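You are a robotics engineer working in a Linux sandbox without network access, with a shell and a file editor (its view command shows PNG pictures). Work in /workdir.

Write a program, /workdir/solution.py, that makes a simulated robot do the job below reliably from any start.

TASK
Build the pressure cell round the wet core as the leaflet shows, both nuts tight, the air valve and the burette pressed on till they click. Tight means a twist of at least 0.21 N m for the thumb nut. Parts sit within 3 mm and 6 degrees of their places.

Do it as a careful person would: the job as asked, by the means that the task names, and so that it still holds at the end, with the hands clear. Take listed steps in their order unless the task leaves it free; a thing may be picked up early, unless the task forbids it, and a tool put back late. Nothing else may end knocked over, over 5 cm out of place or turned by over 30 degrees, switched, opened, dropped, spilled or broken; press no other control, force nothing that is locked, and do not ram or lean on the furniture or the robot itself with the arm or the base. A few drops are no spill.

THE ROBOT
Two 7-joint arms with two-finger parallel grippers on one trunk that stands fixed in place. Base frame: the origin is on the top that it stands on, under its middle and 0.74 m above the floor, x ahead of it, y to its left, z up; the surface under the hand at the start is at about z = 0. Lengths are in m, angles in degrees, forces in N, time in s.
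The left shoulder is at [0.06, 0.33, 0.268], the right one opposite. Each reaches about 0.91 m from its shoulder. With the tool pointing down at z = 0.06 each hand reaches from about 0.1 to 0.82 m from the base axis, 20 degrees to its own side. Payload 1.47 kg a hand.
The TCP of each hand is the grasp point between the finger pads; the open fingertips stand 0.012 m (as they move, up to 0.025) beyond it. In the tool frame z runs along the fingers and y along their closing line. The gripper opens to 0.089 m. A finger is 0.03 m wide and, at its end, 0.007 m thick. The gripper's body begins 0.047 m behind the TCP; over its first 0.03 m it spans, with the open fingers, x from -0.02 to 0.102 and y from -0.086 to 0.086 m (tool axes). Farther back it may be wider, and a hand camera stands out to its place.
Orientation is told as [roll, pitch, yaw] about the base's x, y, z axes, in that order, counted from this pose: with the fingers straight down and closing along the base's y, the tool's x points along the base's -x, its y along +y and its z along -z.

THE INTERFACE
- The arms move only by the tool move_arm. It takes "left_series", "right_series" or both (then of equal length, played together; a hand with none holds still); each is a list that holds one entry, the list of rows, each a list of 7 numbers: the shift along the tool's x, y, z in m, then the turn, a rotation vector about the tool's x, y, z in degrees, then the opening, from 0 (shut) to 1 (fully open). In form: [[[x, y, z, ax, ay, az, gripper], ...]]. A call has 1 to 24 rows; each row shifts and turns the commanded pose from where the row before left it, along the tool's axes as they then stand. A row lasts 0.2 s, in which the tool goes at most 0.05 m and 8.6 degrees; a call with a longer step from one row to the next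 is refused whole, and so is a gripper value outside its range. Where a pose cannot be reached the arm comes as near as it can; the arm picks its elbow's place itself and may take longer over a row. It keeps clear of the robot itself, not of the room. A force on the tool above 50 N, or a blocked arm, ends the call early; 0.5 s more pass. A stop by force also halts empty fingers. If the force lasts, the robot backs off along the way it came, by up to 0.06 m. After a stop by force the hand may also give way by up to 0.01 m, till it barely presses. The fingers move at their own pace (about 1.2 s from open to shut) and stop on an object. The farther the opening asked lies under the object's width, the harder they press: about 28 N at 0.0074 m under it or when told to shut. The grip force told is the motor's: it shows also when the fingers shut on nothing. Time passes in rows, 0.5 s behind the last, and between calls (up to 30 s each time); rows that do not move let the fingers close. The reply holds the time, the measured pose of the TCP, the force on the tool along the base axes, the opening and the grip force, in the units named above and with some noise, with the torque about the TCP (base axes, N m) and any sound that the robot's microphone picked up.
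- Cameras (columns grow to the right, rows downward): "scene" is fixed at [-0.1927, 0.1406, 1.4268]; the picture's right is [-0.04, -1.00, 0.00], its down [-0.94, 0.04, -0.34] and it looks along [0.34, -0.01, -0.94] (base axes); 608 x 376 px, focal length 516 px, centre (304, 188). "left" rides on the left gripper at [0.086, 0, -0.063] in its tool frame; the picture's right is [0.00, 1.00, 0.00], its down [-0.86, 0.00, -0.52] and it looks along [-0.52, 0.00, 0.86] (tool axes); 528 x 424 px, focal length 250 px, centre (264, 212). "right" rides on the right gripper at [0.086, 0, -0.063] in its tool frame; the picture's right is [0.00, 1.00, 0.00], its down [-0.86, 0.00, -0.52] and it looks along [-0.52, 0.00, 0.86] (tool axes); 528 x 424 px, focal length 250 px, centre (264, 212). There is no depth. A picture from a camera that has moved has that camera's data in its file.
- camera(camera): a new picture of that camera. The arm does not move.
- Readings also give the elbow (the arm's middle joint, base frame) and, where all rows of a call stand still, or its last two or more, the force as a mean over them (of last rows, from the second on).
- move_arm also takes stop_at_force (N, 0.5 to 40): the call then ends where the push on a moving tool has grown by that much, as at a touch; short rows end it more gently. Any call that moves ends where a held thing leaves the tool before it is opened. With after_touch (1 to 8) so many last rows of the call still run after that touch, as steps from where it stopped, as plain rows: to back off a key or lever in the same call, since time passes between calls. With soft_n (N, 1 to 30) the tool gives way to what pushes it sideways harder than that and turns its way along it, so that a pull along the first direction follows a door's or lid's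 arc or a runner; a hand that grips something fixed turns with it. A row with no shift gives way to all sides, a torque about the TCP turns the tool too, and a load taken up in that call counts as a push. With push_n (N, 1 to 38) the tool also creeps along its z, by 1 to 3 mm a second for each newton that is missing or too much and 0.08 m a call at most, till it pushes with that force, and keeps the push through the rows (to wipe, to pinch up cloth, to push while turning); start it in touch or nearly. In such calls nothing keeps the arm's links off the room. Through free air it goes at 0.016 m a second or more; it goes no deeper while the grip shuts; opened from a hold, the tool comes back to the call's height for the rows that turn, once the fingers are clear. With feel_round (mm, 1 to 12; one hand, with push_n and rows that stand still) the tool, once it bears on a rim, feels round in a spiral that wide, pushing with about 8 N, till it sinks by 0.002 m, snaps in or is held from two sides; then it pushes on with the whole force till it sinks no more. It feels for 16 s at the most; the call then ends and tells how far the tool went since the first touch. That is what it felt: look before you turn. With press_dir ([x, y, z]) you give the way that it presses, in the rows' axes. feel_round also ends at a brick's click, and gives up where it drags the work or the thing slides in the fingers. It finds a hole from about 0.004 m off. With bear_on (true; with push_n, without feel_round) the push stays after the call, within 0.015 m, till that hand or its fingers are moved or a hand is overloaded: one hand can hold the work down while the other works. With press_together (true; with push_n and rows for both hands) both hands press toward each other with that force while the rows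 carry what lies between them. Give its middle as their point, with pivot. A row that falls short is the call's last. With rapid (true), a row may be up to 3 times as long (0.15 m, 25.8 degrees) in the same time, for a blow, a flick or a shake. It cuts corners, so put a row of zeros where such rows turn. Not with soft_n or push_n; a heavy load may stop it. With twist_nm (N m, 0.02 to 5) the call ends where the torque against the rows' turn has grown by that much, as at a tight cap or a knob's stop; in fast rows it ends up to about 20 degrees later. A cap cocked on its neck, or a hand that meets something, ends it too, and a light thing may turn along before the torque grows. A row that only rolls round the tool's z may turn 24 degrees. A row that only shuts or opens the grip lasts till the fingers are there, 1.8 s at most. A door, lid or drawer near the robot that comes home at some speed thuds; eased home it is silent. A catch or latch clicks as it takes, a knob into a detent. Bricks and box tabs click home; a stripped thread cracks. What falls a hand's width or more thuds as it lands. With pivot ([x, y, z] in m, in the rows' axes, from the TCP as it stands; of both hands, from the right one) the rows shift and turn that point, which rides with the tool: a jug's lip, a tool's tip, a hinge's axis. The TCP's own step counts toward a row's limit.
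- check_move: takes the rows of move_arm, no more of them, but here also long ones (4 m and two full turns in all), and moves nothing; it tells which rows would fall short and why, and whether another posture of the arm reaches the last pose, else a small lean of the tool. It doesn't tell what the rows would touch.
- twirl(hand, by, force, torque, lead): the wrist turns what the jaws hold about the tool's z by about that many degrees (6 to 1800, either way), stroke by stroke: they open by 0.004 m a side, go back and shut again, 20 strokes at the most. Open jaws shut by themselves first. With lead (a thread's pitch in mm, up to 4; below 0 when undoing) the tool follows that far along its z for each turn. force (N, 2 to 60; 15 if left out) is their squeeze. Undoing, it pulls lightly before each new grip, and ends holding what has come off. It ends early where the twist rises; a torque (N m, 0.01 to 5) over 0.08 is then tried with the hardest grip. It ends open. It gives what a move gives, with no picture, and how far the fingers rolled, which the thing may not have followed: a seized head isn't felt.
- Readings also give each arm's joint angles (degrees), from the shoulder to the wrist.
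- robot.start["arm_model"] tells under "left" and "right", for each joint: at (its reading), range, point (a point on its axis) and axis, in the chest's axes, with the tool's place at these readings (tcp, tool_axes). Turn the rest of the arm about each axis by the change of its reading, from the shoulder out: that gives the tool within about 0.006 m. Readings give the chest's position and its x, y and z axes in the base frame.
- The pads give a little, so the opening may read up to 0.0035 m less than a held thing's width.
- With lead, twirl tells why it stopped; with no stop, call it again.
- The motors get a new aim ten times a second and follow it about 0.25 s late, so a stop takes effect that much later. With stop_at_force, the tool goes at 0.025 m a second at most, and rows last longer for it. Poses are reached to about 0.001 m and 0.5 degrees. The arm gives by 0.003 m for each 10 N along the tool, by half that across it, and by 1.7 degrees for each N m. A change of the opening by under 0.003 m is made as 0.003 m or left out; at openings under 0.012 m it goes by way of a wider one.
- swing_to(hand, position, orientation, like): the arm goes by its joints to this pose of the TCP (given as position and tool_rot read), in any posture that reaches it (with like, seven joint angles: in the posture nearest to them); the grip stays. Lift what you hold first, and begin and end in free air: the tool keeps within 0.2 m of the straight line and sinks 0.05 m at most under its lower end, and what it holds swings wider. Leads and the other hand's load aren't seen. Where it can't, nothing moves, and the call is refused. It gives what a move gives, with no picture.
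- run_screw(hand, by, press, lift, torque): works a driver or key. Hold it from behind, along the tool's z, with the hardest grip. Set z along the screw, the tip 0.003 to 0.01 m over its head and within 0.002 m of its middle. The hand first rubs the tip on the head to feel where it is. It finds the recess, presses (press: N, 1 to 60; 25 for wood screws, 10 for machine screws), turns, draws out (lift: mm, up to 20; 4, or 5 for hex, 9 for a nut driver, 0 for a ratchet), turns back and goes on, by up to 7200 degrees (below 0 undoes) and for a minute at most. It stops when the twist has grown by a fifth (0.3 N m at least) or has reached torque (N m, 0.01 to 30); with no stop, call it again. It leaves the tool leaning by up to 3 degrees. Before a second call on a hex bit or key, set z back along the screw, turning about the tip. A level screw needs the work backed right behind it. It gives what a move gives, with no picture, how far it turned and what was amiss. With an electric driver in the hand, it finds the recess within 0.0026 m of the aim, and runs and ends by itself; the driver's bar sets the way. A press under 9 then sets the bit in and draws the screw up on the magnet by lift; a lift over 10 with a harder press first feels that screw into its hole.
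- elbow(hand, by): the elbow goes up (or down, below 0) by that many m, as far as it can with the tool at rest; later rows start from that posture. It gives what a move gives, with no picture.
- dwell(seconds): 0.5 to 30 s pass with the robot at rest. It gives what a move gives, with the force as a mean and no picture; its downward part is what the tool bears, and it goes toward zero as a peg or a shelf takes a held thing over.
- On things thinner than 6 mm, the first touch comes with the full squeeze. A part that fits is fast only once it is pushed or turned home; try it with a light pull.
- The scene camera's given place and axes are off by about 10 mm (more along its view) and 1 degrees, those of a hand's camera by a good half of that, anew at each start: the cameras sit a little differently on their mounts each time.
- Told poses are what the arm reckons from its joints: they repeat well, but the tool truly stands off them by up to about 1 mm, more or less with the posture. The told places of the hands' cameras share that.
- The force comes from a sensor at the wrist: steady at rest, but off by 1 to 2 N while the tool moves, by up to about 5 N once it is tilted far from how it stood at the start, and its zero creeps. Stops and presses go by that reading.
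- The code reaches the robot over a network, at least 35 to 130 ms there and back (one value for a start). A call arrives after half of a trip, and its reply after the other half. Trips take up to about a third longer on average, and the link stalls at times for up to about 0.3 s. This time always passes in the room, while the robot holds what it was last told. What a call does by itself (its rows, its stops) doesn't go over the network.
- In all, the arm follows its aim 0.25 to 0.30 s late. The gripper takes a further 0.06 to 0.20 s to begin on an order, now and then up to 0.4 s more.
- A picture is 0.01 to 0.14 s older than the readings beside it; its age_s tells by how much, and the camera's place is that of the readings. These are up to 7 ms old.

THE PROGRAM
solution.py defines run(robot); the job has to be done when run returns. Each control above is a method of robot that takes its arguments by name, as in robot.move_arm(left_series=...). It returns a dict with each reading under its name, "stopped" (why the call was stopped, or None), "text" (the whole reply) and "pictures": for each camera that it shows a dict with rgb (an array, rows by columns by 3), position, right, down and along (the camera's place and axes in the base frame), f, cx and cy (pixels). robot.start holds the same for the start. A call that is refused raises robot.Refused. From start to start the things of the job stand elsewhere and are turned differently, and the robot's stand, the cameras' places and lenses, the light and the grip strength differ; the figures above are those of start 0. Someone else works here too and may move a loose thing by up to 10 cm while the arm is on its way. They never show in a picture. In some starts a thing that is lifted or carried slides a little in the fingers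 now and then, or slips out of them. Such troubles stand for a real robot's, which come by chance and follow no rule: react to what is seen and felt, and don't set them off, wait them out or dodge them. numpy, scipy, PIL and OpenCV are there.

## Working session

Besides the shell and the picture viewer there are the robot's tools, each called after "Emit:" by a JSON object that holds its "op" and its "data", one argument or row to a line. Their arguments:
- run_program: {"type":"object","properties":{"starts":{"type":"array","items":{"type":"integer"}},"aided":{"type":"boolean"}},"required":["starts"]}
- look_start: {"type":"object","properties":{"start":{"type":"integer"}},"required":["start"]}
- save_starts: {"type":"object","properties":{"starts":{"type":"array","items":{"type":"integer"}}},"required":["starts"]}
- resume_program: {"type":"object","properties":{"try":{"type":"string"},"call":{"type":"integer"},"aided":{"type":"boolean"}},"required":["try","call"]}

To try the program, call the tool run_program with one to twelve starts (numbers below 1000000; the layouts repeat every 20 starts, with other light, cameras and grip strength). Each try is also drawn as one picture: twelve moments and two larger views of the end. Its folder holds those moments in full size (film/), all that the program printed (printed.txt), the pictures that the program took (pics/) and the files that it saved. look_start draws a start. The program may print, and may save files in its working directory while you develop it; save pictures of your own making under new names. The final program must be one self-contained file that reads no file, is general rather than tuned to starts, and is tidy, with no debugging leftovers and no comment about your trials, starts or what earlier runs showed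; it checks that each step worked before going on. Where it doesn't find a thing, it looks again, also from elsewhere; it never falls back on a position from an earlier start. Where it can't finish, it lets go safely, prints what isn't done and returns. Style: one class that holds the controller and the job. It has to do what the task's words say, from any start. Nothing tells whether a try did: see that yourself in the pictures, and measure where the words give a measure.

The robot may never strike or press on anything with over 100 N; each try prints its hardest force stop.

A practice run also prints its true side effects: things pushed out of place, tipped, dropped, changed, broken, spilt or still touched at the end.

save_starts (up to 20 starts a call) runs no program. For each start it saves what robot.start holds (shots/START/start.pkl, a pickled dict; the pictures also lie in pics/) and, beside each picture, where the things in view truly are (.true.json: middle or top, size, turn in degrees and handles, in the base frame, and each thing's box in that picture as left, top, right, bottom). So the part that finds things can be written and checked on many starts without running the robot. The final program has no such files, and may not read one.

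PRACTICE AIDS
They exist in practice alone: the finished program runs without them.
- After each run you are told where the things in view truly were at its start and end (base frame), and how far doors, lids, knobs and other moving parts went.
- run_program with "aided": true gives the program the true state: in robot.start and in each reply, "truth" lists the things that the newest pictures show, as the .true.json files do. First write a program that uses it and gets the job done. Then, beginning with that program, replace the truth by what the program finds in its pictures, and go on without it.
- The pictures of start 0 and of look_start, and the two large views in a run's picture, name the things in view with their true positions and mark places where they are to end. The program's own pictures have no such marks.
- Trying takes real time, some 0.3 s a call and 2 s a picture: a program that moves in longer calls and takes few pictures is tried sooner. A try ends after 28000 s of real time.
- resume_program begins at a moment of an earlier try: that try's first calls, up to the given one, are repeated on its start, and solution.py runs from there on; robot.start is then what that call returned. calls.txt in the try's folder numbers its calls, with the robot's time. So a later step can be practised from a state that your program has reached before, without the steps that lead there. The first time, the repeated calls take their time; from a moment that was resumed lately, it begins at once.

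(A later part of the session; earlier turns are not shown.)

```bash
cd /workdir; cat src/e_plan.py src/f_see.py
```

```text
    # ------------------------------------------------------------ planning

    @staticmethod
    def stance(frame):
        """1 for a part that stands upright, 0 for one that lies and -1 for one that is upside down."""
        return round(frame[2, 2])

    def styles(self, part):
        """Ways to take a part, with what each costs."""
        hold, stance = part.kind.hold, self.stance(part.pose)
        deep = hold._replace(low=0.002)
        if stance == 0:
            ways = [(deep, 0, 0)]
            if part.kind is VALVE:
                ways += [(deep._replace(pinch=0.013, final=False), 0, 0.1), (VALVE_BY_ENDS, 90, 0.3),
                         (VALVE_BY_ENDS._replace(low=0.0085), 90, 0.5)]
            return {Style(each, yaw + turn, tilt): cost + abs(tilt - 38) / 200
                    for each, yaw, cost in ways for turn in (0, 180) for tilt in range(-50, 51, 5)}
        hold = hold if stance == 1 else deep
        leaning = deep._replace(final=False) if part.kind in SHALLOW else hold
        ways = [(hold, 0, 0)] + [(hold, 0, aside) for aside in (0.009, -0.009) if not hold.wall]
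        ways += [(leaning, tilt, 0) for tilt in (15, -15, 30, -30, 45, -45)]
        return {Style(each, yaw, tilt, aside): abs(tilt) / 40 + 70 * abs(aside)
                for yaw in YAWS for each, tilt, aside in ways}

    def grasp_pose(self, part, style):
        """The tool pose that takes a part in this style."""
        (hold, yaw, tilt, aside), stance = style, self.stance(part.pose)
        pinch = (part.pose @ pose(z=hold.pinch))[:3, 3]
        depth = (hold.pinch if stance == 1 else pinch[2]) - hold.low
        cos, sin = np.cos(np.radians(tilt)), abs(np.sin(np.radians(tilt)))
        aside += np.sign(tilt) * np.clip(0.015 - depth / (cos + sin), 0, 0.011)
        along = self.fingertip(hold.width) - (depth - (0.015 - abs(aside)) * sin) / cos
        yaw += heading(part.pose[:, 2]) if stance == 0 else 0
        return pose(*pinch, yaw, tilt) @ DOWN @ pose(aside, -hold.wall, -along)

    @staticmethod
    def above(tool, hold):
        """The pose over a tool pose from which the arm may swing with a part."""
        return pose(z=max(0.195 + hold.low - tool[2, 3], 0.08)) @ tool

    def rate(self, hand, tools, part, hold, opening):
        """For tool poses at the work: a merit up to 2, or -inf where they won't do, and the posture above."""
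        alive, gaps, strain = np.arange(len(tools)), np.full(len(tools), 0.025), np.zeros(len(tools))
        stages = [[pose(z=z) @ tool for tool in tools] for z in (0.001, 0.025, 0.06)]
        postures, seeds = np.zeros((len(tools), 7)), None
        for goals in np.array(stages + [[self.above(tool, hold) for tool in tools]]):
            joints = postures[alive] = self.postures(hand, goals[alive], seeds)
            gaps[alive] = np.minimum(gaps[alive], self.clearance(hand, joints, opening, None, [part], planning=True))
            beyond = np.c_[55 - joints[:, 3], joints[:, 3] - 160, abs(joints[:, 6]) - 150, 20 - abs(joints[:, 5])]
            strain[alive] = np.fmax(strain[alive], np.maximum(beyond, 0).sum(1))
            alive = np.flatnonzero(gaps > 0.001)
            seeds = postures[alive]
        effort = abs(np.nan_to_num(postures) - self.joints(hand)).max(1) / 2000
        return np.where(gaps > 0.001, 1 + gaps / 0.025 - strain / 100 - effort, -np.inf), postures

    def placings(self, hand, part, hold, grasp, goals):
        """(merit, goal, posture above it) for the goals at which a hand can set a part down, the best first."""
        tools = goals @ inverse(grasp)
        usable = (tools[:, 2, 2] < -0.4) & (hold.final | (goals[:, 2, 3] < 0.029))
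        if not usable.any():
            return []
        merits, postures = self.rate(hand, tools[usable], part, hold, hold.wide - 0.005)
        return sorted((row for row in zip(merits, goals[usable], postures) if row[0] > 0), key=first, reverse=True)

    def destinations(self, part, seat):
        """Yields sets of poses for a part: at its seat, and then at clear spots where it is easier to take."""
        yield np.array([seat @ pose(yaw=yaw) for yaw in ((0, 180) if part.kind is HEAD else YAWS)])
        inside = CELL * cv2.distanceTransform(np.pad(self.table, 1).astype(np.uint8), cv2.DIST_L2, 3)[1:-1, 1:-1]
        merit = np.minimum(np.minimum(self.distance(GROUND, self.bodies([part])), inside - 0.05), 0.08)
        merit -= 0.15 * length(GROUND - self.base[:3, 3])
        for arm in self.arms.values():
            merit -= np.maximum(0.28 - length(GROUND - arm.shoulder * [1, 1, 0]), 0)
        spots = []
        for _ in range(3):
            spots.append(GROUND.reshape(-1, 3)[merit.argmax()])
            merit[length(GROUND - spots[-1]) < 0.1] = -np.inf
        yield np.array([pose(*spot, yaw) for spot in spots for yaw in YAWS])
        if self.stance(part.pose) < 1:
            yield np.array([pose(*spot, yaw) @ self.laid(part.kind) for spot in spots for yaw in YAWS])

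    def plan(self, part, seat, shunned):
        """The hand and style to take a part with, so that it can be set down too, and the posture over it."""
        costs, options = self.styles(part), []
        for hand, hold in product(HANDS, {style.hold for style in costs}):
            styles = [style for style in costs if style.hold == hold and (hand, style) not in shunned]
            tools = [self.grasp_pose(part, style) for style in styles]
            if styles:
                merits, postures = self.rate(hand, tools, part, hold, hold.wide)
                options += [(merit - costs[style] - 0.1 * self.arms[hand].parked, hand, style, tool, posture)
                            for merit, style, tool, posture in zip(merits, styles, tools, postures) if merit > -np.inf]
        options.sort(key=first, reverse=True)
        round_about = self.stance(part.pose) and part.kind is not HEAD
        for goals in self.destinations(part, seat):
            best, known = (-np.inf,), {}
            for merit, hand, style, tool, posture in options:
                key = hand, style._replace(yaw=0) if round_about else style
                if merit + 1.9 > best[0] and key not in known:
                    known[key] = self.placings(hand, part, style.hold, inverse(tool) @ part.pose, goals)
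                    if known[key]:
                        best = max(best, (merit + known[key][0][0], hand, style, posture), key=first)
            if best[0] > -np.inf:
                return best[1:]
        raise Unfinished(f"no hand can take the {part.kind.name} where it is")

    # ------------------------------------------------------------ pictures

    @staticmethod
    def paints(rgb):
        """The paints that each pixel may show."""
        logs = np.log(cv2.GaussianBlur(rgb.astype(np.float32), (0, 0), 0.7) + 6)
        light, hue = logs[..., 1], logs[..., ::2] - logs[..., 1:2]
        greenish = hue[(hue[..., 0] < 0) & (hue[..., 1] < -0.12) & (light > 3.7)]
        usual = np.median(greenish, 0) if len(greenish) else np.array([-0.1, -0.3])
        for spread in (0.08, 0.04):
            near = greenish[length(greenish - usual) < spread]
            usual = np.median(near, 0) if len(near) else usual
        hue -= usual
        level, size = light, light.shape[::-1]
        for _ in range(2):
            weight = ((length(hue) < 0.06) & (abs(light - level) < 0.15)).astype(np.float32)
            small = cv2.resize(np.dstack([weight * light, weight]), None, fx=1 / 8, fy=1 / 8,
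                               interpolation=cv2.INTER_AREA)
            sums = cv2.GaussianBlur(small, (0, 0), 2.5) + 0.02 * cv2.GaussianBlur(small, (0, 0), 12)
            sums += 1e-4 * small.mean((0, 1)) + 1e-9
            level = cv2.resize(sums[..., 0] / sums[..., 1], size)
        tones = np.dstack([light - level, hue])
        result = np.where((length(hue) < 0.065) & (abs(tones[..., 0]) < 0.45), TABLE, ANY)
        for paint, ranges in TONES.items():
            result += paint * ((cv2.inRange(tones, *np.transpose(ranges)) > 0) & (result != TABLE))
        return result.astype(np.uint16)

    def make_view(self, name, picture):
        rgb = np.asarray(picture["rgb"], np.uint8)
        view = SimpleNamespace(name=name, rgb=rgb, frame=self.camera_pose(picture), f=picture["f"], fingers=[],
                               centre=np.array([picture["cx"], picture["cy"]]) - 0.5, paints=self.paints(rgb))
        if name in HANDS:
            view.frame = self.tool(name)
            view.fingers = [(view.frame, self.finger_shape(min(self.width(name), FULL_OPENING)))]
        balls = [self.arm_balls(hand, self.joints(hand)[None], FULL_OPENING) for hand in HANDS]
        view.balls = np.vstack([np.c_[middles[0], radii][:ARM_BALLS - 4 if hand == name else None]
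                                for hand, (middles, radii) in zip(HANDS, balls)])
        return view

    def look(self, hand):
        self.views.append(self.make_view(hand, self.robot.camera(camera=hand)["pictures"][hand]))
        return self.views[-1]

    def camera(self, view):
        return view.frame @ self.arms[view.name].mount if view.name in HANDS else view.frame

    def project(self, view, points):
        """Pixel places and depths of points."""
        camera = self.camera(view)
        local = (points - camera[:3, 3]) @ camera[:3, :3]
        depth = np.maximum(local[..., 2], 1e-3)
        return view.f * local[..., :2] / depth[..., None] + view.centre, depth

    @staticmethod
    def outline(shape, eye, pitch):
        """Points at this pitch, and their tangents, on the edges and flanks of a shape as an eye sees it."""
        points, tangents = [], []

        def line(a, b):
            count = int(length(b - a) / pitch)
            points.append(a + np.outer((np.arange(count) + 0.5) / max(count, 1), b - a))
            tangents.append(np.tile(b - a, (count, 1)))

        for middle, half, bore, _ in shape:
            if bore is None:
                for axis, signs in product(range(3), product((-1, 1), repeat=2)):
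                    line(*(middle + half * np.insert(signs, axis, end) for end in (-1, 1)))
                continue
            for radius, z in product((half[0], bore), {round(-half[2], 3), round(half[2], 3)}):
                angles = np.linspace(0, 2 * np.pi, int(2 * np.pi * radius / pitch), endpoint=False)
                ring = np.c_[np.cos(angles), np.sin(angles), 0 * angles]
                points.append(middle + radius * ring + [0, 0, np.sign(z) * half[2]])
                tangents.append(np.cross([0, 0, 1], ring))
            away = (eye - middle)[:2]
            for side in (-1, 1) if length(away) > half[0] else ():
                angle = np.radians(heading(away)) + side * np.arccos(half[0] / length(away))
                line(*(middle + half * [np.cos(angle), np.sin(angle), end] for end in (-1, 1)))
        tangents = np.vstack(tangents)
        return np.vstack(points), tangents / length(tangents)[:, None]

    def edges(self, view, frame, shape, others, reach):
        """Looks for a body's edges within so many pixels of where they should show.

        Returns how far off they are, how sure that is, the points on the body,
        and by how many pixels they go across the edge for each metre that they move.
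        """
        camera = self.camera(view)
        eye, local_eye = camera[:3, 3], (inverse(frame) @ camera)[:3, 3]
        points, tangents = self.outline(shape, local_eye, 3 * max(length(local_eye), 0.08) / view.f)
        rays = carry(frame, points) - eye
        pixels, depths = self.project(view, eye + rays)
        shown = ((pixels > reach + 3) & (pixels < 2 * view.centre - reach - 3)).all(1)
        shown &= self.trace(eye, rays, [(frame, shape)], -0.0003)[0] >= 1
        shown &= self.trace(eye, rays, others, -0.0003)[0] >= 1
        shown &= self.trace(eye, rays, view.fingers, 0.0015)[0] >= 1
        if not shown.any():
            return np.zeros(0), np.zeros(0), np.zeros((0, 3)), np.zeros((0, 3))
        rays, pixels = rays[shown], pixels[shown]
        across = np.cross(rays, tangents[shown] @ frame[:3, :3].T) + 1e-12
        across /= length(across @ camera[:3, :2])[:, None]
        normals = across @ camera[:3, :2]

        steps = np.arange(-reach - 1, reach + 1.01, 0.5)
        profile = 0
        for aside in (-1, 0, 1):
            places = (pixels + aside * normals[:, ::-1] * [1, -1])[:, None] + steps[:, None] * normals[:, None]
            profile += cv2.remap(view.rgb, places.astype(np.float32), None, cv2.INTER_LINEAR).astype(float) / 3
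        profile = np.sqrt(profile + 10)
        steps, contrast = steps[2:-2], length(profile[:, 4:] - profile[:, :-4])
        peaks = np.pad((contrast[:, 1:-1] >= contrast[:, :-2]) & (contrast[:, 1:-1] >= contrast[:, 2:]), ((0, 0), (1, 1)))
        best = np.clip((peaks * contrast * np.exp(-2 * (steps / reach) ** 2)).argmax(1), 1, len(steps) - 2)
        before, top, after = (contrast[np.arange(len(best)), best + i] for i in (-1, 0, 1))
        offsets = steps[best] + 0.25 * (after - before) / np.maximum(2 * top - before - after, 1e-6)
        sure = peaks.any(1) * np.clip((top - 0.35) / 0.8, 0, 1)
        return np.clip(offsets, -reach, reach), sure, eye + rays, across * view.f / depths[shown, None]

    def fit(self, frame, shape, views, slack, reaches, others=(), pivot=None, calibrate=False):
        """Fits a body's edges to pictures; returns its pose and the share of its edges that are found.

        The slack tells how far it may shift (m) and turn (rad) about the axes of the pivot, which are
        the room's if none is given. With calibrate, the mounts of the hands' cameras are fitted along.
        """
        def slope(axes, points, pull):
            return np.c_[pull @ axes[:3, :3], np.cross(points - axes[:3, 3], pull) @ axes[:3, :3]]

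        pivot = pose(*frame[:3, 3]) if pivot is None else pivot
        slack = np.r_[slack, ([0.007] * 3 + [0.01] * 3) * 2 if calibrate else np.zeros(12)]
        total, share = np.zeros(18), 0.0
        for reach in reaches:
            rows = [np.zeros((0, 20))]
            for view in views:
                offsets, sure, *found = self.edges(view, frame, shape, others, reach)
                by_camera = [-slope(self.camera(view), *found) * (view.name == hand) for hand in HANDS]
                rows.append(np.c_[offsets, sure, np.hstack([slope(pivot, *found)] + by_camera) * slack])
            rows = np.vstack(rows)
            if len(rows) < 8:
                return frame, 0.0
            offsets, sure, slopes, step = rows[:, 0], rows[:, 1], rows[:, 2:], np.zeros(18)
            for _ in range(6):
                weights = 0.3 * sure / (1 + ((offsets - slopes @ step) / (0.25 * reach)) ** 2)
                step = np.linalg.solve(slopes.T * weights @ slopes + np.eye(18), slopes.T * weights @ offsets - total)
            share = np.mean((sure > 0.2) * (abs(offsets - slopes @ step) < 1))
            total += step
            body, *mounts = (nudge(part) for part in (step * slack).reshape(3, 6))
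            frame, pivot = pivot @ body @ inverse(pivot) @ frame, pivot @ body
            for hand, change in zip(HANDS, mounts):
                self.arms[hand].mount = self.arms[hand].mount @ change
        return frame, share
```

```bash
cd /workdir; cat src/g_find.py
```

```text
    # ------------------------------------------------------------- finding

    def uncovered(self, view, bodies):
        """A picture's paints, with nought where the robot or one of these bodies shows."""
        cover = np.zeros(view.paints.shape, np.uint8)
        angles = np.arange(12) * np.pi / 6
        ring = np.c_[np.cos(angles), np.sin(angles), 0 * angles]
        rims = np.vstack([ring + [0, 0, 1], ring - [0, 0, 1]])
        corners, globe = np.array(list(product((-1, 1), repeat=3))), np.vstack([ring, 0.7 * rims])
        clouds = [ball[:3] + 1.1 * ball[3] * np.vstack([globe, np.eye(3)[2], -np.eye(3)[2]]) for ball in view.balls]
        clouds += [carry(frame, middle + (half + 0.0015) * (corners if bore is None else rims))
                   for frame, shape in bodies + view.fingers for middle, half, bore, _ in shape]
        for cloud in clouds:
            pixels, depths = self.project(view, cloud)
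            pixels = pixels[depths > 0.005]
            if len(pixels) > 2:
                cv2.fillConvexPoly(cover, cv2.convexHull(np.round(pixels).astype(np.int32)), 1)
        return view.paints * (cover == 0)

    def sample(self, view, paints, points):
        pixels, depths = self.project(view, points)
        pixels[depths < 0.01] = -1
        return cv2.remap(paints, pixels.astype(np.float32), None, cv2.INTER_NEAREST)

    def spots(self, sights, shape, region):
        """Places in a region of the ground where the paints of a shape gather, the likeliest first."""
        wanted = sum({solid.paint for solid in shape} - {ANY})
        shown = np.array([self.sample(view, paints, GROUND + [0, 0, 0.008]) for view, paints in sights])
        looks = (shown > 0).sum(0) + 0.3
        share, foreign = (region * (shown & wanted > 0).sum(0) / looks) ** 1.5, (shown > TABLE).sum(0) / looks
        spread = 0.7 * length(shape[0].half[:2]) / CELL
        gathered = cv2.GaussianBlur(share, (0, 0), spread) - cv2.GaussianBlur(share, (0, 0), 2 * spread)
        peaks = (gathered == cv2.dilate(gathered, np.ones((7, 7)))) & (gathered > 0.003) & region
        gathered *= (1 - cv2.GaussianBlur(foreign, (0, 0), 3 * spread)) ** 4
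        return GROUND[peaks][np.argsort(-gathered[peaks])]

    def match(self, sights, frame, shape, span, mounted=False):
        """Slides a body over the table by up to a span; returns its best score, from 0 to 1, and that pose.

        The score asks for the body's paints within its outline and, unless it is mounted, for the table round it.
        """
        steps = np.linspace(-span, span, 9)
        shifts = np.array(list(product(steps, steps, [0])))
        corners = np.array([solid.middle + sign * solid.half for solid in shape for sign in (-1, 1)])
        middle = carry(frame, (corners.max(0) + corners.min(0))[None] / 2)[0]
        radius = 0.6 * length(np.ptp(corners, axis=0)) + 0.003
        lattice = np.array(list(product(np.linspace(-radius, radius, 40), repeat=2)))
        groups = [TABLE, *{solid.paint for solid in shape} - {ANY}]
        sums, areas = np.zeros((len(groups), 2, len(shifts))), np.zeros(len(groups))
        for view, paints in sights:
            eye = self.camera(view)[:3, 3]
            rays = middle - eye + lattice @ np.linalg.svd((middle - eye)[None])[2][1:]
            depths, wanted = self.trace(eye, rays, [(frame, shape)])
            points = eye + rays * np.where(wanted, depths, 1)[:, None]
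            gap = cv2.distanceTransform((wanted == 0).reshape(40, 40).astype(np.uint8), cv2.DIST_L2, 3).ravel()
            gap = gap * radius / 20 - 1.5 * length(middle - eye) / view.f
            wanted[(gap > 0) & (gap < 0.003 + radius / 10)] = TABLE
            for i, paint in enumerate(groups):
                if (wanted == paint).any():
                    shown = self.sample(view, paints, points[wanted == paint] + shifts[:, None])
                    sums[i] += (shown & paint > 0).mean(1), (shown > 0).mean(1)
                    areas[i] += shown.shape[1]
        powers = np.r_[not mounted, areas[1:] / max(areas[1:].sum(), 1)]
        scores = np.prod(((sums[:, 0] + 0.01) / (sums[:, 1] + 0.15)) ** powers[:, None], 0)
        return scores.max(), pose(*shifts[scores.argmax()]) @ frame

    def search(self, views, shape, rests, region, known, tries=4):
        """The best score and pose for a shape that lies in one of its resting poses in a region."""
        sights = [(view, self.uncovered(view, known)) for view in views]
        span, best = 0.003 + 0.35 * length(shape[0].half[:2]), (0.0, None)
        for spot in self.spots(sights, shape, region)[:tries] if views else ():
            ends = spot + np.array([[[0, 0, 0], [0, 0, height(shape)]]])
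            ranks = [length(self.camera(view)[:3, 3] - spot) + (self.sample(view, paints, ends) == 0).sum()
                     for view, paints in sights]
            near = [sights[i] for i in np.argsort(ranks)[:5]]
            found = max((self.match(near, pose(*spot) @ rest, shape, span) for rest in rests), key=first)
            for turn in (10, 6, 3):
                found = max((self.match(near, turned(found[1], yaw), shape, span * turn / 20)
                             for yaw in ((0, -turn, turn) if len(rests) > 1 else (0,))), key=first)
            frame, share = self.fit(found[1], shape, [view for view, _ in near],
                                    [span / 2, span / 2, 0, 0, 0, 0.1 * (len(rests) > 1)], (5, 4, 3, 2), known)
            best = max(best, (found[0] * share ** 0.5, frame), key=first)
        return best

    def map_table(self, views):
        """Notes where the table shows, and takes its far edges for walls."""
        seen = np.zeros(GROUND.shape[:2], np.uint8)
        for view in views:
            shown = self.sample(view, view.paints, GROUND) == TABLE
            seen |= cv2.morphologyEx(shown.astype(np.uint8), cv2.MORPH_OPEN, np.ones((5, 5)))
        _, labels, stats, _ = cv2.connectedComponentsWithStats(seen)
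        seen &= stats[labels, 4] * CELL ** 2 > 0.01
        if seen.any():
            self.table = cv2.fillConvexPoly(0 * seen, cv2.convexHull(cv2.findNonZero(seen)), 1) > 0
        free = [GROUND[seen > 0][:, :2]] + [view.balls[:, :2] + side * view.balls[:, 3:]
                                            for view in views for side in product((-0.7, 0.7), repeat=2)]
        corners = cv2.approxPolyDP(cv2.convexHull(np.vstack(free).astype(np.float32)), 0.005, True)[:, 0]
        sides = np.roll(corners, -1, 0) - corners
        normals = sides[:, ::-1] * [1, -1] / length(sides)[:, None]
        self.walls = [(normal, normal @ corner) for normal, corner in zip(normals, corners)
                      if -75 < heading(normal) < 115]

    def survey(self, places):
        """Looks at the table from high up; places that are shut off get a second chance as more is seen."""
        for _ in range(2):
            left = []
            for hand, x, y, bearing in places:
                if not self.look_at(hand, (x, y, 0), 0.47, bearing, 12):
                    left.append((hand, x, y, bearing))
                elif self.base is None:
                    self.map_table(self.views + [self.overview])
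            places = left

    def find_fixed(self, name, shape, rest, least):
        rests = [pose(yaw=yaw) @ rest for yaw in YAWS]
        for places in ((), WIDER_SURVEY):
            self.survey(places)
            score, frame = self.search(self.views, shape, rests, self.table, self.bodies(), 3)
            if score > least:
                return frame
        raise Unfinished(f"the {name} was not found")

    def circle_base(self, hand):
        """Takes pictures of the base from above, with the wrist rolled all round."""
        views, middle = [], self.base @ pose(0.03)
        for shift, z, rolls in ((0.05, 0.3, (90,)), (-0.05, 0.3, (-90,)), (0, 0.185, (-135, -45, 45, 135))):
            goals = [pose(shift, -shift, z) @ middle @ pose(yaw=yaw) @ DOWN for yaw in YAWS]
            joints = self.postures(hand, goals)
            free = np.flatnonzero(self.clearance(hand, joints, FULL_OPENING, planning=True, floor=self.floor) > 0.025)
            for roll in rolls if len(free) else ():
                best = free[abs(joints[free, 6] - roll).argmin()]
                if self.travel(hand, joints[best], goals[best]):
                    views.append(self.look(hand))
        return views

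    def learn_room(self):
        """Finds the table, the leaflet and the base, and on the base how the hands' cameras sit."""
        self.views = [self.make_view(hand, self.robot.start["pictures"][hand]) for hand in HANDS]
        self.map_table(self.views + [self.overview])
        self.survey(SURVEY)
        self.leaflet = self.find_fixed("leaflet", SHEET, pose(y=-0.08) @ SHEET_LEAN, 0.15)
        self.base = self.find_fixed("base", BASE, pose(-0.03), 0.25)
        self.map_table(self.views)
        self.floor, slack = 0.15, [0.01, 0.01, 0, 0, 0, 0.05]
        rounds = [self.circle_base(hand) for hand in sorted(HANDS, key=lambda hand: self.arms[hand].parked)]
        self.base, share = self.fit(self.base, BASE, self.views, slack, (14, 12, 10, 8, 6, 4, 3), calibrate=True)
        if share < 0.5:
            raise Unfinished("the base could not be measured")
        for views in rounds:
            if len(views) > 3:
                self.fit(self.base, BASE, views, [0.01, 0.01, 0, 0.002, 0.002, 0.05], (6, 4, 3, 3, 2, 2, 2),
                         calibrate=True)
        self.base = self.fit(self.base, BASE, sum(rounds, []), slack, (4, 3, 2))[0]
        self.leaflet = self.fit(self.leaflet, SHEET, self.views, slack, (8, 5, 3, 2))[0]
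        self.map_table(self.views)

    @staticmethod
    def laid(kind):
        """The pose of a part that lies on its side, with its painted middle over the origin."""
        middle = 0.014 if kind is VALVE else 0.01 if kind is BURETTE else height(kind.shape) / 2
        return pose(z=kind.shape[0].half[0], pitch=90) @ pose(z=-middle)

    def rests(self, kind, tumbled):
        """The poses in which a part may lie about a spot on the table."""
        upright = [pose(yaw=yaw) for yaw in range(0, 180 if kind is HEAD else 1, 20)]
        lying = [pose(yaw=yaw) @ self.laid(kind) for yaw in range(0, 360, 20)]
        if not tumbled or kind in (HEAD, DISC, SLEEVE):
            return lying if kind is VALVE else upright
        flipped = [pose(z=height(kind.shape), roll=180)] if kind in (CORE, COLLAR, NUT) else []
        return upright + flipped + lying * (kind is not COLLAR)

    def spot_parts(self):
        """Searches the present pictures for the parts whose places aren't known; returns those still missing."""
        for part in self.parts:
            if part.pose is None:
                region = self.table & (self.distance(GROUND, self.bodies()) > 0.002)
                score, frame = self.search(self.views, part.shape, self.rests(part.kind, part.tumbled),
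                                           region, self.bodies(), 5)
                if score > (0.27 if part.kind is BURETTE else 0.38):
                    part.pose = frame
                elif score > 0.15 and part.last is None:
                    part.last = frame[:3, 3]
        return [part for part in self.parts if part.pose is None]

    def find_parts(self, hand, wanted):
        """Looks for missing parts near where they last showed, and for the wanted ones over the whole table."""
        for place in (None, *SURVEY, *WIDER_SURVEY):
            if place and all(part.pose is not None for part in wanted):
                break
            self.survey([place] if place else [])
            for part in self.spot_parts():
                for turn in (180, 90, 270) if part.last is not None else ():
                    bearing = heading(part.last - self.arms[hand].shoulder) + turn
                    if part.pose is None and any(self.look_at(each, part.last * [1, 1, 0], 0.33, bearing, 25)
                                                 for each in (hand, self.other(hand))):
                        self.spot_parts()
                part.last = None

    def lose(self, part, place, tumbled=False):
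        """Notes that a part is no longer where it was, so that the pictures taken so far don't count."""
        part.pose, part.last, part.tumbled = None, place[:3, 3], part.tumbled or tumbled
        self.views = [] if tumbled else self.views[-1:]

    def recheck(self, view):
        """Checks that the loose parts in a picture still show their paints or their edges where they were."""
        for part in self.parts:
            if part.pose is None or part.seated or part.grasp is not None:
                continue
            others = self.bodies([part])
            paints = self.uncovered(view, others)
            marks = carry(part.pose, np.array([solid.middle + solid.half * side for solid in part.shape
                                               for side in product((-1, 1), repeat=3)]))
            if (self.sample(view, paints, marks[None]) > 0).mean() > 0.7:
                if (self.match([(view, paints)], part.pose, part.shape, 0.008)[0] < 0.12 and
                        self.fit(part.pose, part.shape, [view], [0.003, 0.003, 0, 0, 0, 0], (7, 4, 2), others)[1] < 0.55):
                    self.lose(part, part.pose)

    def measure(self, part, views, across, up, reaches):
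        """Measures a part that stands or lies still anew; returns the share of its edges that are found."""
        slack = [across, across, up, 0, 0, 30 * across * (part.kind is HEAD or not self.stance(part.pose))]
        pivot = pose(*(part.pose @ pose(z=part.hold.pinch))[:3, 3])
        part.pose, share = self.fit(part.pose, part.shape, views, slack, reaches, self.bodies([part]), pivot)
        return share
```

```bash
cd /workdir; cat src/h_job.py src/z_run.py src/x_dev.py src/dev.py
```

```text
    # ------------------------------------------------------------ handling

    def holds(self, hand, part):
        return abs(self.width(hand) - part.hold.width) < 0.003 + 0.05 * part.hold.width

    def in_reach(self, hand, goal):
        series = [np.array(self.rows_to(hand, goal, 0.02), float).tolist()]
        return "fall short" not in self.robot.check_move(**{hand + "_series": series})["text"]

    def approach(self, hand, part, style, posture):
        """Brings the open fingers round a part, looking at it on the way; False where that comes to nothing."""
        part.hold, planned, views = style.hold, part.pose, []
        tool = self.grasp_pose(part, style)
        if not self.travel(hand, posture, self.above(tool, part.hold)) or not self.in_reach(hand, tool):
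            return False
        self.grip(hand, part.hold.wide)
        for lift in (0.06, 0, 0):
            views.append(self.look(hand))
            self.recheck(views[-1])
            if part.pose is None:
                return False
            share = self.measure(part, views[-2:], 0.003, 0, (7, 5, 3, 2))
            if share < 0.25 or length((part.pose - planned)[:3, 3]) > 0.012:
                self.lose(part, planned)
                return False
            tool = pose(z=lift) @ self.grasp_pose(part, style)
            self.move(hand, tool, 0.005 if lift == 0 else 0.03, force=8 * (lift == 0), rest=2 * (lift > 0))
            if length((self.tool(hand) - tool)[:3, 3]) > 0.002:
                return False
        return True

    def pick(self, hand, part, style, posture):
        """Takes a part and lifts it; False where that comes to nothing."""
        arm = self.arms[hand]
        if self.approach(hand, part, style, posture):
            self.grip(hand, 0)
            if self.holds(hand, part):
                self.measure(part, [self.look(hand)], 0.003, 0, (7, 5, 3, 2, 2))
                part.grasp, arm.load, self.views = inverse(self.tool(hand)) @ part.pose, part, []
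                self.rise(hand, part.hold)
                return True
            self.grip(hand, part.hold.wide)
            self.lose(part, part.pose, tumbled=True)
        if arm.aim[2, 3] < 0.19:
            self.rise(hand, part.hold)
        return False

    def look_at_load(self, hand):
        """Takes a picture and measures in it how the held part sits in the fingers."""
        part, view = self.arms[hand].load, self.look(hand)
        held = view.frame @ part.grasp
        pivot = view.frame @ pose(*(part.grasp @ pose(z=part.hold.pinch))[:3, 3])
        spin, others = 0.02 * (part.kind is HEAD), self.bodies()
        slid, share = self.fit(held, part.shape, [view], [0.002, 0.0005, 0, 0, 0, spin], (9, 6, 4, 3, 2), others, pivot)
        if length((slid - held)[:3, 3] @ view.frame[:3, :3:2]) > 0.0007 or share < 0.3:
            slid = self.fit(held, part.shape, [view], [0.002, 0.0004, 0.003, 0.003, 0.06, spin],
                            (12, 9, 6, 4, 3, 2), others, pivot)[0]
        part.grasp = inverse(view.frame) @ slid
        view.fingers.append((slid, part.shape))
        return view

    def proud(self, hand, goal):
        """How far the held part stands over its goal."""
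        return (self.tool(hand) @ self.arms[hand].load.grasp - goal)[2, 3]

    def push_down(self, hand, way, force):
        return self.move(hand, pose(z=-way) @ self.arms[hand].aim, 0.002, force)

    def feel_round(self, hand, force):
        arm = self.arms[hand]
        self.play(hand, [[0] * 7] * 2, push_n=force, feel_round=3, press_dir=(-arm.aim[2, :3]).tolist())
        arm.aim = self.tool(hand)

    def insert(self, hand, part, goal):
        """Lowers the held part onto its seat; returns the seat as it was measured, or None."""
        kind, views, place = part.kind, [self.look_at_load(hand)], inverse(self.base) @ goal
        near = min(0.0025, kind.lead / 2) + 0.002 * (kind in CLICKING)
        for _ in range(3):
            self.move(hand, pose(z=kind.lead + 0.006) @ goal @ inverse(part.grasp), 0.03, rest=2)
            if not self.holds(hand, part):
                return None
            views = [views[0], self.look_at_load(hand)]
            goal = self.fit(self.base, BASE, views, [0.002, 0.002, 0.001, 0.001, 0.001, 0.005], (6, 4, 3, 2, 2),
                            self.bodies(), pose(*goal[:3, 3]))[0] @ place
            tool = goal @ inverse(part.grasp)
            offset = self.settle(hand, pose(z=kind.lead + 0.003) @ tool)
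            self.move(hand, pose(z=-0.004) @ offset @ tool, 0.002, force=4)
            if self.holds(hand, part) and self.proud(hand, goal) > near:
                if self.proud(hand, goal) > kind.lead - 0.003:
                    self.feel_round(hand, 10)
                else:
                    self.push_down(hand, self.proud(hand, goal) + 0.005, 12)
            if not self.holds(hand, part):
                return None
            if self.proud(hand, goal) < near and (kind not in CLICKING or self.press_home(hand)):
                return goal
            self.move(hand, pose(z=kind.lead + 0.006 - self.proud(hand, goal)) @ self.arms[hand].aim, 0.005)
        return None

    def press_home(self, hand):
        """Presses the held part on till it clicks."""
        self.clicked = False
        for force in (12, 18, 24, 30, 36):
            self.push_down(hand, 0.016, force)
            if self.clicked:
                self.push_down(hand, 0.012, force)
                break
        return self.clicked

    def release(self, hand, frame):
        """Lets the held part go where it is, and draws back."""
        arm = self.arms[hand]
        part, arm.load = arm.load, None
        part.pose, part.grasp, self.views = frame, None, []
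        self.grip(hand, part.hold.wide - 0.005)
        self.rise(hand, part.hold)

    def sits(self, hand, part, goal):
        """Checks in a new picture that a part is in its place on the base."""
        view, part.pose = self.look(hand), goal
        score = self.match([(view, self.uncovered(view, []))], goal, part.shape, 0.002, mounted=True)[0]
        share = self.measure(part, [view], 0.002, 0, (5, 3, 2))
        return score > 0.2 and share > 0.25 and length((part.pose - goal)[:3, 3]) < 0.003

    def deliver(self, hand, part, seat):
        """Takes the held part to its seat or, failing that, to a clear spot."""
        for goals in self.destinations(part, seat):
            for _, goal, posture in self.placings(hand, part, part.hold, part.grasp, goals)[:9:3]:
                if not self.holds(hand, part):
                    break
                if not self.travel(hand, posture, self.above(goal @ inverse(part.grasp), part.hold)):
                    continue
                if not self.in_reach(hand, goal @ inverse(part.grasp)):
                    continue
                if goal[2, 3] < seat[2, 3] - 0.001 or length((goal - seat)[:2, 3]) > 0.01:
                    self.look_at_load(hand)
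                    self.move(hand, pose(z=0.015) @ goal @ inverse(part.grasp), 0.03)
                    self.push_down(hand, 0.025, 4)
                    if self.holds(hand, part):
                        return self.release(hand, goal)
                    break
                goal = self.insert(hand, part, goal)
                if goal is not None:
                    self.release(hand, goal)
                    part.seated = self.sits(hand, part, goal)
                    return part.seated or self.lose(part, goal, tumbled=True)
                self.rise(hand, part.hold)
                break
        if self.holds(hand, part):
            raise Unfinished(f"the {part.kind.name} could not be set down")
        place = self.tool(hand)
        self.release(hand, None)
        self.lose(part, place, tumbled=True)

    # ----------------------------------------------------------------- job

    def install(self, kind, place):
        """Puts one part of a kind in its place on the base."""
        shunned, hand = set(), "left"
        for _ in range(10):
            parts = [part for part in self.parts if part.kind is kind and not part.seated]
            self.find_parts(hand, parts)
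            part = min(parts, key=lambda part: part.pose is None)
            if part.pose is None:
                raise Unfinished(f"the {kind.name} was not found")
            hand, style, posture = self.plan(part, self.base @ place, shunned)
            if self.pick(hand, part, style, posture):
                self.deliver(hand, part, self.base @ place)
                shunned.clear()
            elif part.pose is not None:
                shunned |= {(hand, style._replace(yaw=(style.yaw + turn) % 360, tilt=style.tilt + lean))
                            for turn in (-30, -15, 0, 15, 30) for lean in (-5, 0, 5)}
            if part.seated:
                return
        raise Unfinished(f"the {kind.name} would not go into its place")

    def reach_nut(self, nut):
        """Brings a hand's open fingers round a nut on its stud; returns that hand and the posture over it."""
        styles = [Style(NUT.hold, yaw) for yaw in YAWS]
        tools, options = [self.grasp_pose(nut, style) for style in styles], []
        for hand in HANDS:
            merits, postures = self.rate(hand, tools, nut, NUT.hold, NUT.hold.wide)
            bonus = np.maximum(merits, 0).mean() - 0.15 * self.arms[hand].parked
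            ways = [(merit + bonus - abs(posture[6]) / 300, hand, style, posture)
                    for merit, style, posture in zip(merits, styles, postures) if merit > 0]
            options += sorted(ways, key=first, reverse=True)[:6:3]
        for _, hand, style, posture in sorted(options, key=first, reverse=True):
            if self.approach(hand, nut, style, posture):
                return hand, posture, self.grasp_pose(nut, style)
            self.rise(hand, NUT.hold)
            if nut.pose is None:
                break
        raise Unfinished("a thumb nut could not be reached")

    def twirl(self, nut, degrees):
        """Turns a nut on by up to so many degrees; returns how far the fingers went and whether it is tight."""
        if nut.reach is None:
            hand, posture, tool = self.reach_nut(nut)
        else:
            hand, posture, tool = nut.reach
            if not (self.travel(hand, posture, self.above(tool, NUT.hold))
                    and self.move(hand, pose(z=0.02) @ tool) and self.move(hand, tool, 0.005, force=8)):
                raise Unfinished("a thumb nut could not be reached")
        rolled, stopped = 0, None
        while degrees - rolled > 20 and not stopped:
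            self.reply = self.robot.twirl(hand=hand, by=degrees - rolled, force=20, torque=TIGHT, lead=THREAD_MM)
            rolled, stopped = rolled + abs(self.reply["fingers rolled"]), self.reply["stopped"]
        sunk = pose(z=-rolled / 360 * THREAD_MM / 1000)
        nut.pose, nut.reach = sunk @ nut.pose, (hand, posture, sunk @ tool)
        self.arms[hand].aim = self.tool(hand)
        self.grip(hand, NUT.hold.wide)
        self.rise(hand, NUT.hold)
        return rolled, stopped

    def tighten(self):
        """Runs both nuts down evenly, so that the head stays level, till neither turns any more."""
        nuts = [part for part in self.parts if part.kind is NUT]
        for nut in nuts:
            self.twirl(nut, FREE_RUN)
        for _ in range(8):
            results = [self.twirl(nut, 240) for nut in nuts]
            if all(stopped and rolled < 60 for rolled, stopped in results):
                return
        raise Unfinished("the thumb nuts did not come tight")

    def stand_back(self):
        """Sets down what is still held and draws both arms back."""
        for hand in sorted(HANDS, key=lambda hand: self.arms[hand].parked):
            part = self.arms[hand].load
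            if part:
                self.push_down(hand, self.tool(hand)[2, 3], 4)
                self.release(hand, self.tool(hand) @ part.grasp)
            self.park(hand)

    def build(self):
        steps = [(f"fit the {kind.name}", self.install, kind, pose(x, 0, z)) for kind in KINDS for x, z in kind.seats]
        steps.insert(-len(CLICKING), ("tighten the thumb nuts", self.tighten))
        steps.insert(0, ("find the base", self.learn_room))
        try:
            while steps:
                _, action, *arguments = steps[0]
                action(*arguments)
                steps.pop(0)
        except (Unfinished, self.robot.Refused) as trouble:
            print(f"Stopped: {trouble}. Not done: {', '.join(step[0] for step in steps)}.")
        self.stand_back()


def run(robot):
    CellBuilder(robot).build()

import pickle,time,traceback,os
np.set_printoptions(precision=4,suppress=True,linewidth=200)
T0=time.time();TR=open('trace.txt','w',buffering=1);DEPTH=[0];PICS=[];CTX=[]
def say(*a): print('  '*DEPTH[0],*a,file=TR)
def short(x):
    if isinstance(x,SimpleNamespace): return x.kind.name if hasattr(x,'kind') else 'view%s'%getattr(x,'n','')
    if isinstance(x,Kind): return x.name
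    if isinstance(x,Style): return 'S(%s%d,%d,%g)'%('' if x.hold.final else 'w%g,low%g,'%(x.hold.width,x.hold.low),x.yaw,x.tilt,x.aside)
    if isinstance(x,set): return str(len(x))
    if isinstance(x,np.ndarray): return 'P%s/%d'%(x[:3,3].round(4),round(np.degrees(np.arccos(np.clip(abs(x[2,2]),0,1))))) if x.shape==(4,4) else str(x.round(0).astype(int)) if x.shape==(7,) else 'arr'
    if isinstance(x,(tuple,list)): return '('+','.join(short(y) for y in x[:5])+')' if not isinstance(x,Solid) else 's'
    if isinstance(x,(float,np.floating)): return '%.4g'%x
    return str(x)[:60]
class Spy:
    def __init__(s,r): s.r=r;s.start=r.start;s.Refused=r.Refused;s.n=0;s.clock=r.start['clock'];s.truth=None
    def __getattr__(s,n):
        f=getattr(s.r,n)
        def g(**k):
            try: r=f(**k)
            except s.r.Refused as e:
                say('REFUSED',n,{a:np.round(b,2).tolist() if isinstance(b,list) else b for a,b in k.items() if 'series' not in a},e);raise
            s.n+=1;s.clock=r.get('clock',s.clock);s.truth=r.get('truth',s.truth)
            h=k.get('hand') or ('left' if 'left_series' in k else 'right')
            o={a:b for a,b in k.items() if 'series' not in a and a not in('hand','press_dir')}
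            if n=='check_move' and 'every row' not in r['text']: say('CHECK',r['text'][:200])
            if n=='twirl' or (n=='move_arm' and (o or r['stopped'] or r.get('heard'))) or (n=='swing_to' and (r['stopped'] or r.get('heard'))):
                say('#%d'%s.n,n,o if n!='swing_to' else '',r[h+'_position'],r[h+'_tool_rot'],'w',r[h+'_gripper_width'],'F',r[h+'_wrist_force'],'M',r[h+'_moment'],{a:str(b)[:200 if 'feel' in a or n=='twirl' or 'push_n' in k else 45] for a,b in r.items() if not a.startswith(('left','right','chest','clock','truth','pictures','text','stopped in')) and b})
            return r
        return g
def save(s,f): pickle.dump({x:y for x,y in vars(s).items() if x not in('robot','parts','views','overview')}|{'parts':[dict(vars(p),kind=p.kind.name,shape=None,hold=None) for p in s.parts]},open(f,'wb'))
def traced(name):
    f=getattr(CellBuilder,name)
    def g(s,*a,**k):
        quiet=name in('measure','proud','holds','settle','grip','sits','plan','lose','look_at_load','look_at','travel','park')
        if not quiet: say('>',name,short(list(a)),'t=%.0f #%d w=%.0f'%(s.robot.clock,s.robot.n,time.time()-T0));DEPTH[0]+=1;CTX.append(name)
        g0=s.arms[a[0]].load.grasp if name=='look_at_load' else None
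        if name in('install','tighten'):
            save(s,'state%d.pkl'%s.robot.n)
        try: r=f(s,*a,**k)
        finally:
            if not quiet: DEPTH[0]-=1;CTX.pop()
        if g0 is not None:
            g1=s.arms[a[0]].load.grasp;say('load',short(r),'shift',((g1-g0)[:3,3]*1000).round(2),'turn',Rotation.from_matrix(g1[:3,:3]@g0[:3,:3].T).as_rotvec(degrees=True).round(1))
        elif name=='measure': say('measure',short(list(a[:2])),short(a[0].pose),short(r))
        elif name in('travel','park','look_at'):
            if not r: say('FAILED',name,short(list(a)))
        elif quiet: say(name,short(list(a)),'=',short(r))
        elif r is not None: say('<',name,short(r))
        return r
    setattr(CellBuilder,name,g)
for _n in 'learn_room install tighten twirl find_parts plan pick approach deliver insert measure look_at_load settle press_home release sits lose travel park look_at stand_back feel_round'.split():
    if hasattr(CellBuilder,_n): traced(_n)
_look,_search,_proud,_fit,_match=CellBuilder.look,CellBuilder.search,CellBuilder.proud,CellBuilder.fit,CellBuilder.match
def look(s,h):
    v=_look(s,h);v.n=len(PICS);a=s.arms[h]
    PICS.append(dict(n=v.n,name=h,jpg=cv2.imencode('.png',v.rgb)[1],frame=v.frame,f=v.f,centre=v.centre,balls=v.balls,width=s.width(h),mount=a.mount,ctx='/'.join(CTX),call=s.robot.n,base=s.base,leaflet=s.leaflet,
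        parts=[(p.kind.name,p.pose,p.grasp,p.seated) for p in s.parts],truth=s.robot.truth))
    return v
def search(s,views,shape,*a):
    r=_search(s,views,shape,*a);say('search',[k.name for k in KINDS if k.shape is shape],len(views),short(r));return r
def proud(s,*a):
    r=_proud(s,*a);say('proud %.1f side'%(r*1000),((s.tool(a[0])@s.arms[a[0]].load.grasp-a[1])[:2,3]*1000).round(2));return r
def fit(s,frame,shape,*a,**k):
    r=_fit(s,frame,shape,*a,**k)
    if shape is BASE and s.base is not None: say('base fit',((r[0]-frame)[:3,3]*1000).round(2),'%.2f'%heading((r[0]@inverse(frame))[:,0]),'share %.2f'%r[1])
    return r
def match(s,*a,**k):
    r=_match(s,*a,**k)
    if k: say('match %.2f'%r[0])
    return r
CellBuilder.look,CellBuilder.search,CellBuilder.proud,CellBuilder.fit,CellBuilder.match=look,search,proud,fit,match
RESUME=None
def restore(robot,path):
    st=pickle.load(open(path,'rb'));c=CellBuilder.__new__(CellBuilder);K={k.name:k for k in KINDS}
    parts=[SimpleNamespace(**dict(p,kind=K[p['kind']],shape=K[p['kind']].shape,hold=K[p['kind']].hold)) for p in st.pop('parts')]
    vars(c).update(st,robot=robot,parts=parts,views=[]);robot.n=int(path.split('state')[-1][:-4]);return c
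def run(robot):
    robot=Spy(robot);t=time.process_time()
    try:
        if RESUME: resumed(restore(robot,RESUME))
        else: CellBuilder(robot).build()
    except Exception: traceback.print_exc();say(traceback.format_exc())
    print('END cpu=%.0f wall=%.0f'%(time.process_time()-t,time.time()-T0));pickle.dump(PICS,open('pics.pkl','wb'))
import pickle,numpy as np,cv2,sys,time,os
np.set_printoptions(precision=4,suppress=True,linewidth=170)
FILES='a_head d_init b_geom c_move e_plan f_see g_find h_job'.split()
exec(''.join(open(f'/workdir/src/{f}.py').read() for f in FILES if os.path.exists(f'/workdir/src/{f}.py')))
def load(run):
    LOG,TR,start=pickle.load(open(f'/workdir/runs/{run}/log.pkl','rb'))
    c=CellBuilder(SimpleNamespace(start=start));V=[]
    for n in ('scene','left','right'):
        v=c.make_view(n,start['pictures'][n]);v.tag='start';v.truth=start.get('truth');V.append(v)
    for h,tag,r,p,T in LOG:
        c.reply=r;v=c.make_view(h,p);v.tag=tag;v.truth=T;v.reply=r;V.append(v)
    return c,V,TR
def draw(c,v,bodies,sc=2,crop=None,col=(255,0,255)):
    im=cv2.resize(v.rgb,None,fx=sc,fy=sc,interpolation=cv2.INTER_CUBIC);eye=c.camera(v)[:3,3];U=[]
    for F,sh in bodies:
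        le=(inverse(F)@c.camera(v))[:3,3];P,_=c.outline(sh,le,3*max(length(le),0.08)/v.f);P=carry(F,P)
        P=P[c.trace(eye,P-eye,list(bodies)+[f for f in v.fingers],-0.0003)[0]>=1];u=(c.project(v,P)[0]+0.5)*sc-0.5;U.append(u)
        for p in u[(abs(u)<5000).all(1)]: cv2.circle(im,(int(round(p[0])),int(round(p[1]))),1 if sc>2 else 0,col,-1)
    if crop:
        m=(U[0].min(0)+U[0].max(0))/2 if len(U[0]) else (264*sc,212*sc);im=cv2.getRectSubPix(im,crop,(float(round(m[0]))+0.5,float(round(m[1]))+0.5))
    return im
def sheet(ims,cols,out='/workdir/v/m.png'):
    ims=list(ims)
    while len(ims)%cols: ims.append(ims[0]*0)
    cv2.imwrite(out,np.vstack([np.hstack(ims[i:i+cols]) for i in range(0,len(ims),cols)])[:,:,::-1])
def truth_parts(TR):
    out=[]
    for t in TR:
        for k in KINDS:
            if k.name==t['name']:
                x,y,z=t['centre'];h=max(s.middle[2]+s.half[2] for s in k.shape)
                P=pose(x,y,t['foot_top_z'][0],t['yaw']) if t['tilt']<45 else pose(x,y,z,t['yaw'],90)@pose(z=-h/2)
                out.append(SimpleNamespace(kind=k,shape=k.shape,pose=P))
    return out
def truth_leaflet(TR):
    L=[t for t in TR if t['name']=='leaflet'][0];return pose(*L['centre'][:2],0,L['yaw'])@pose(y=-0.095)@SHEET_LEAN
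K={k.name:k for k in KINDS}
def loadp(run):
    import glob
    d=glob.glob(f'/workdir/runs/*{run}*')[-1] if not os.path.isdir(f'/workdir/runs/{run}') else f'/workdir/runs/{run}'
    P=pickle.load(open(d+'/pics.pkl','rb'));s=int(d.split('start')[-1])%20
    c=CellBuilder(SimpleNamespace(start=pickle.load(open(f'/workdir/shots/{s}/start.pkl','rb'))));V=[]
    for p in P:
        v=SimpleNamespace(**p);v.rgb=cv2.imdecode(p['jpg'],1);v.fingers=[(v.frame,c.finger_shape(min(v.width,FULL_OPENING)))];V.append(v)
    return c,V
def setto(c,v,state=None,paints=True):
    st=state or v
    c.arms[v.name].mount=v.mount if st.name!=v.name else st.mount;c.base=st.base;c.leaflet=st.leaflet
    if paints and not hasattr(v,'paints'): v.paints=c.paints(v.rgb)
    for p,(n,P,g,se) in zip(c.parts,st.parts): p.pose,p.grasp,p.seated=P,g,se
def overlay(c,V,i,sc=2,crop=None,after=True):
    v=V[i];setto(c,v,V[min(i+after,len(V)-1)],False);B=[]
    for p,(n,P,g,se) in zip(c.parts,v.parts):
        if p.grasp is not None: B.insert(0,(v.frame@p.grasp,p.shape))
        elif g is not None: B.insert(0,(v.frame@g,p.shape))
        elif p.pose is not None: B.append((p.pose,p.shape))
    if c.base is not None: B.append((c.base,BASE))
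    im=draw(c,v,B,sc) if B else cv2.resize(v.rgb,None,fx=sc,fy=sc)
    if crop: im=np.ascontiguousarray(im[int(crop[1]*sc):int(crop[3]*sc),int(crop[0]*sc):int(crop[2]*sc)])
    cv2.putText(im,f'{i} {v.name[0]} {v.ctx.split("/")[-1]}',(3,14),0,0.5,(255,255,0),1);return im
def state(run,n):
    st=pickle.load(open(f'/workdir/runs/{run}/state{n}.pkl' if run else n,'rb'));c=CellBuilder.__new__(CellBuilder)
    parts=[SimpleNamespace(**dict(p,kind=K[p['kind']],shape=K[p['kind']].shape,hold=K[p['kind']].hold)) for p in st.pop('parts')]
    vars(c).update(st,parts=parts,views=[]);return c
```

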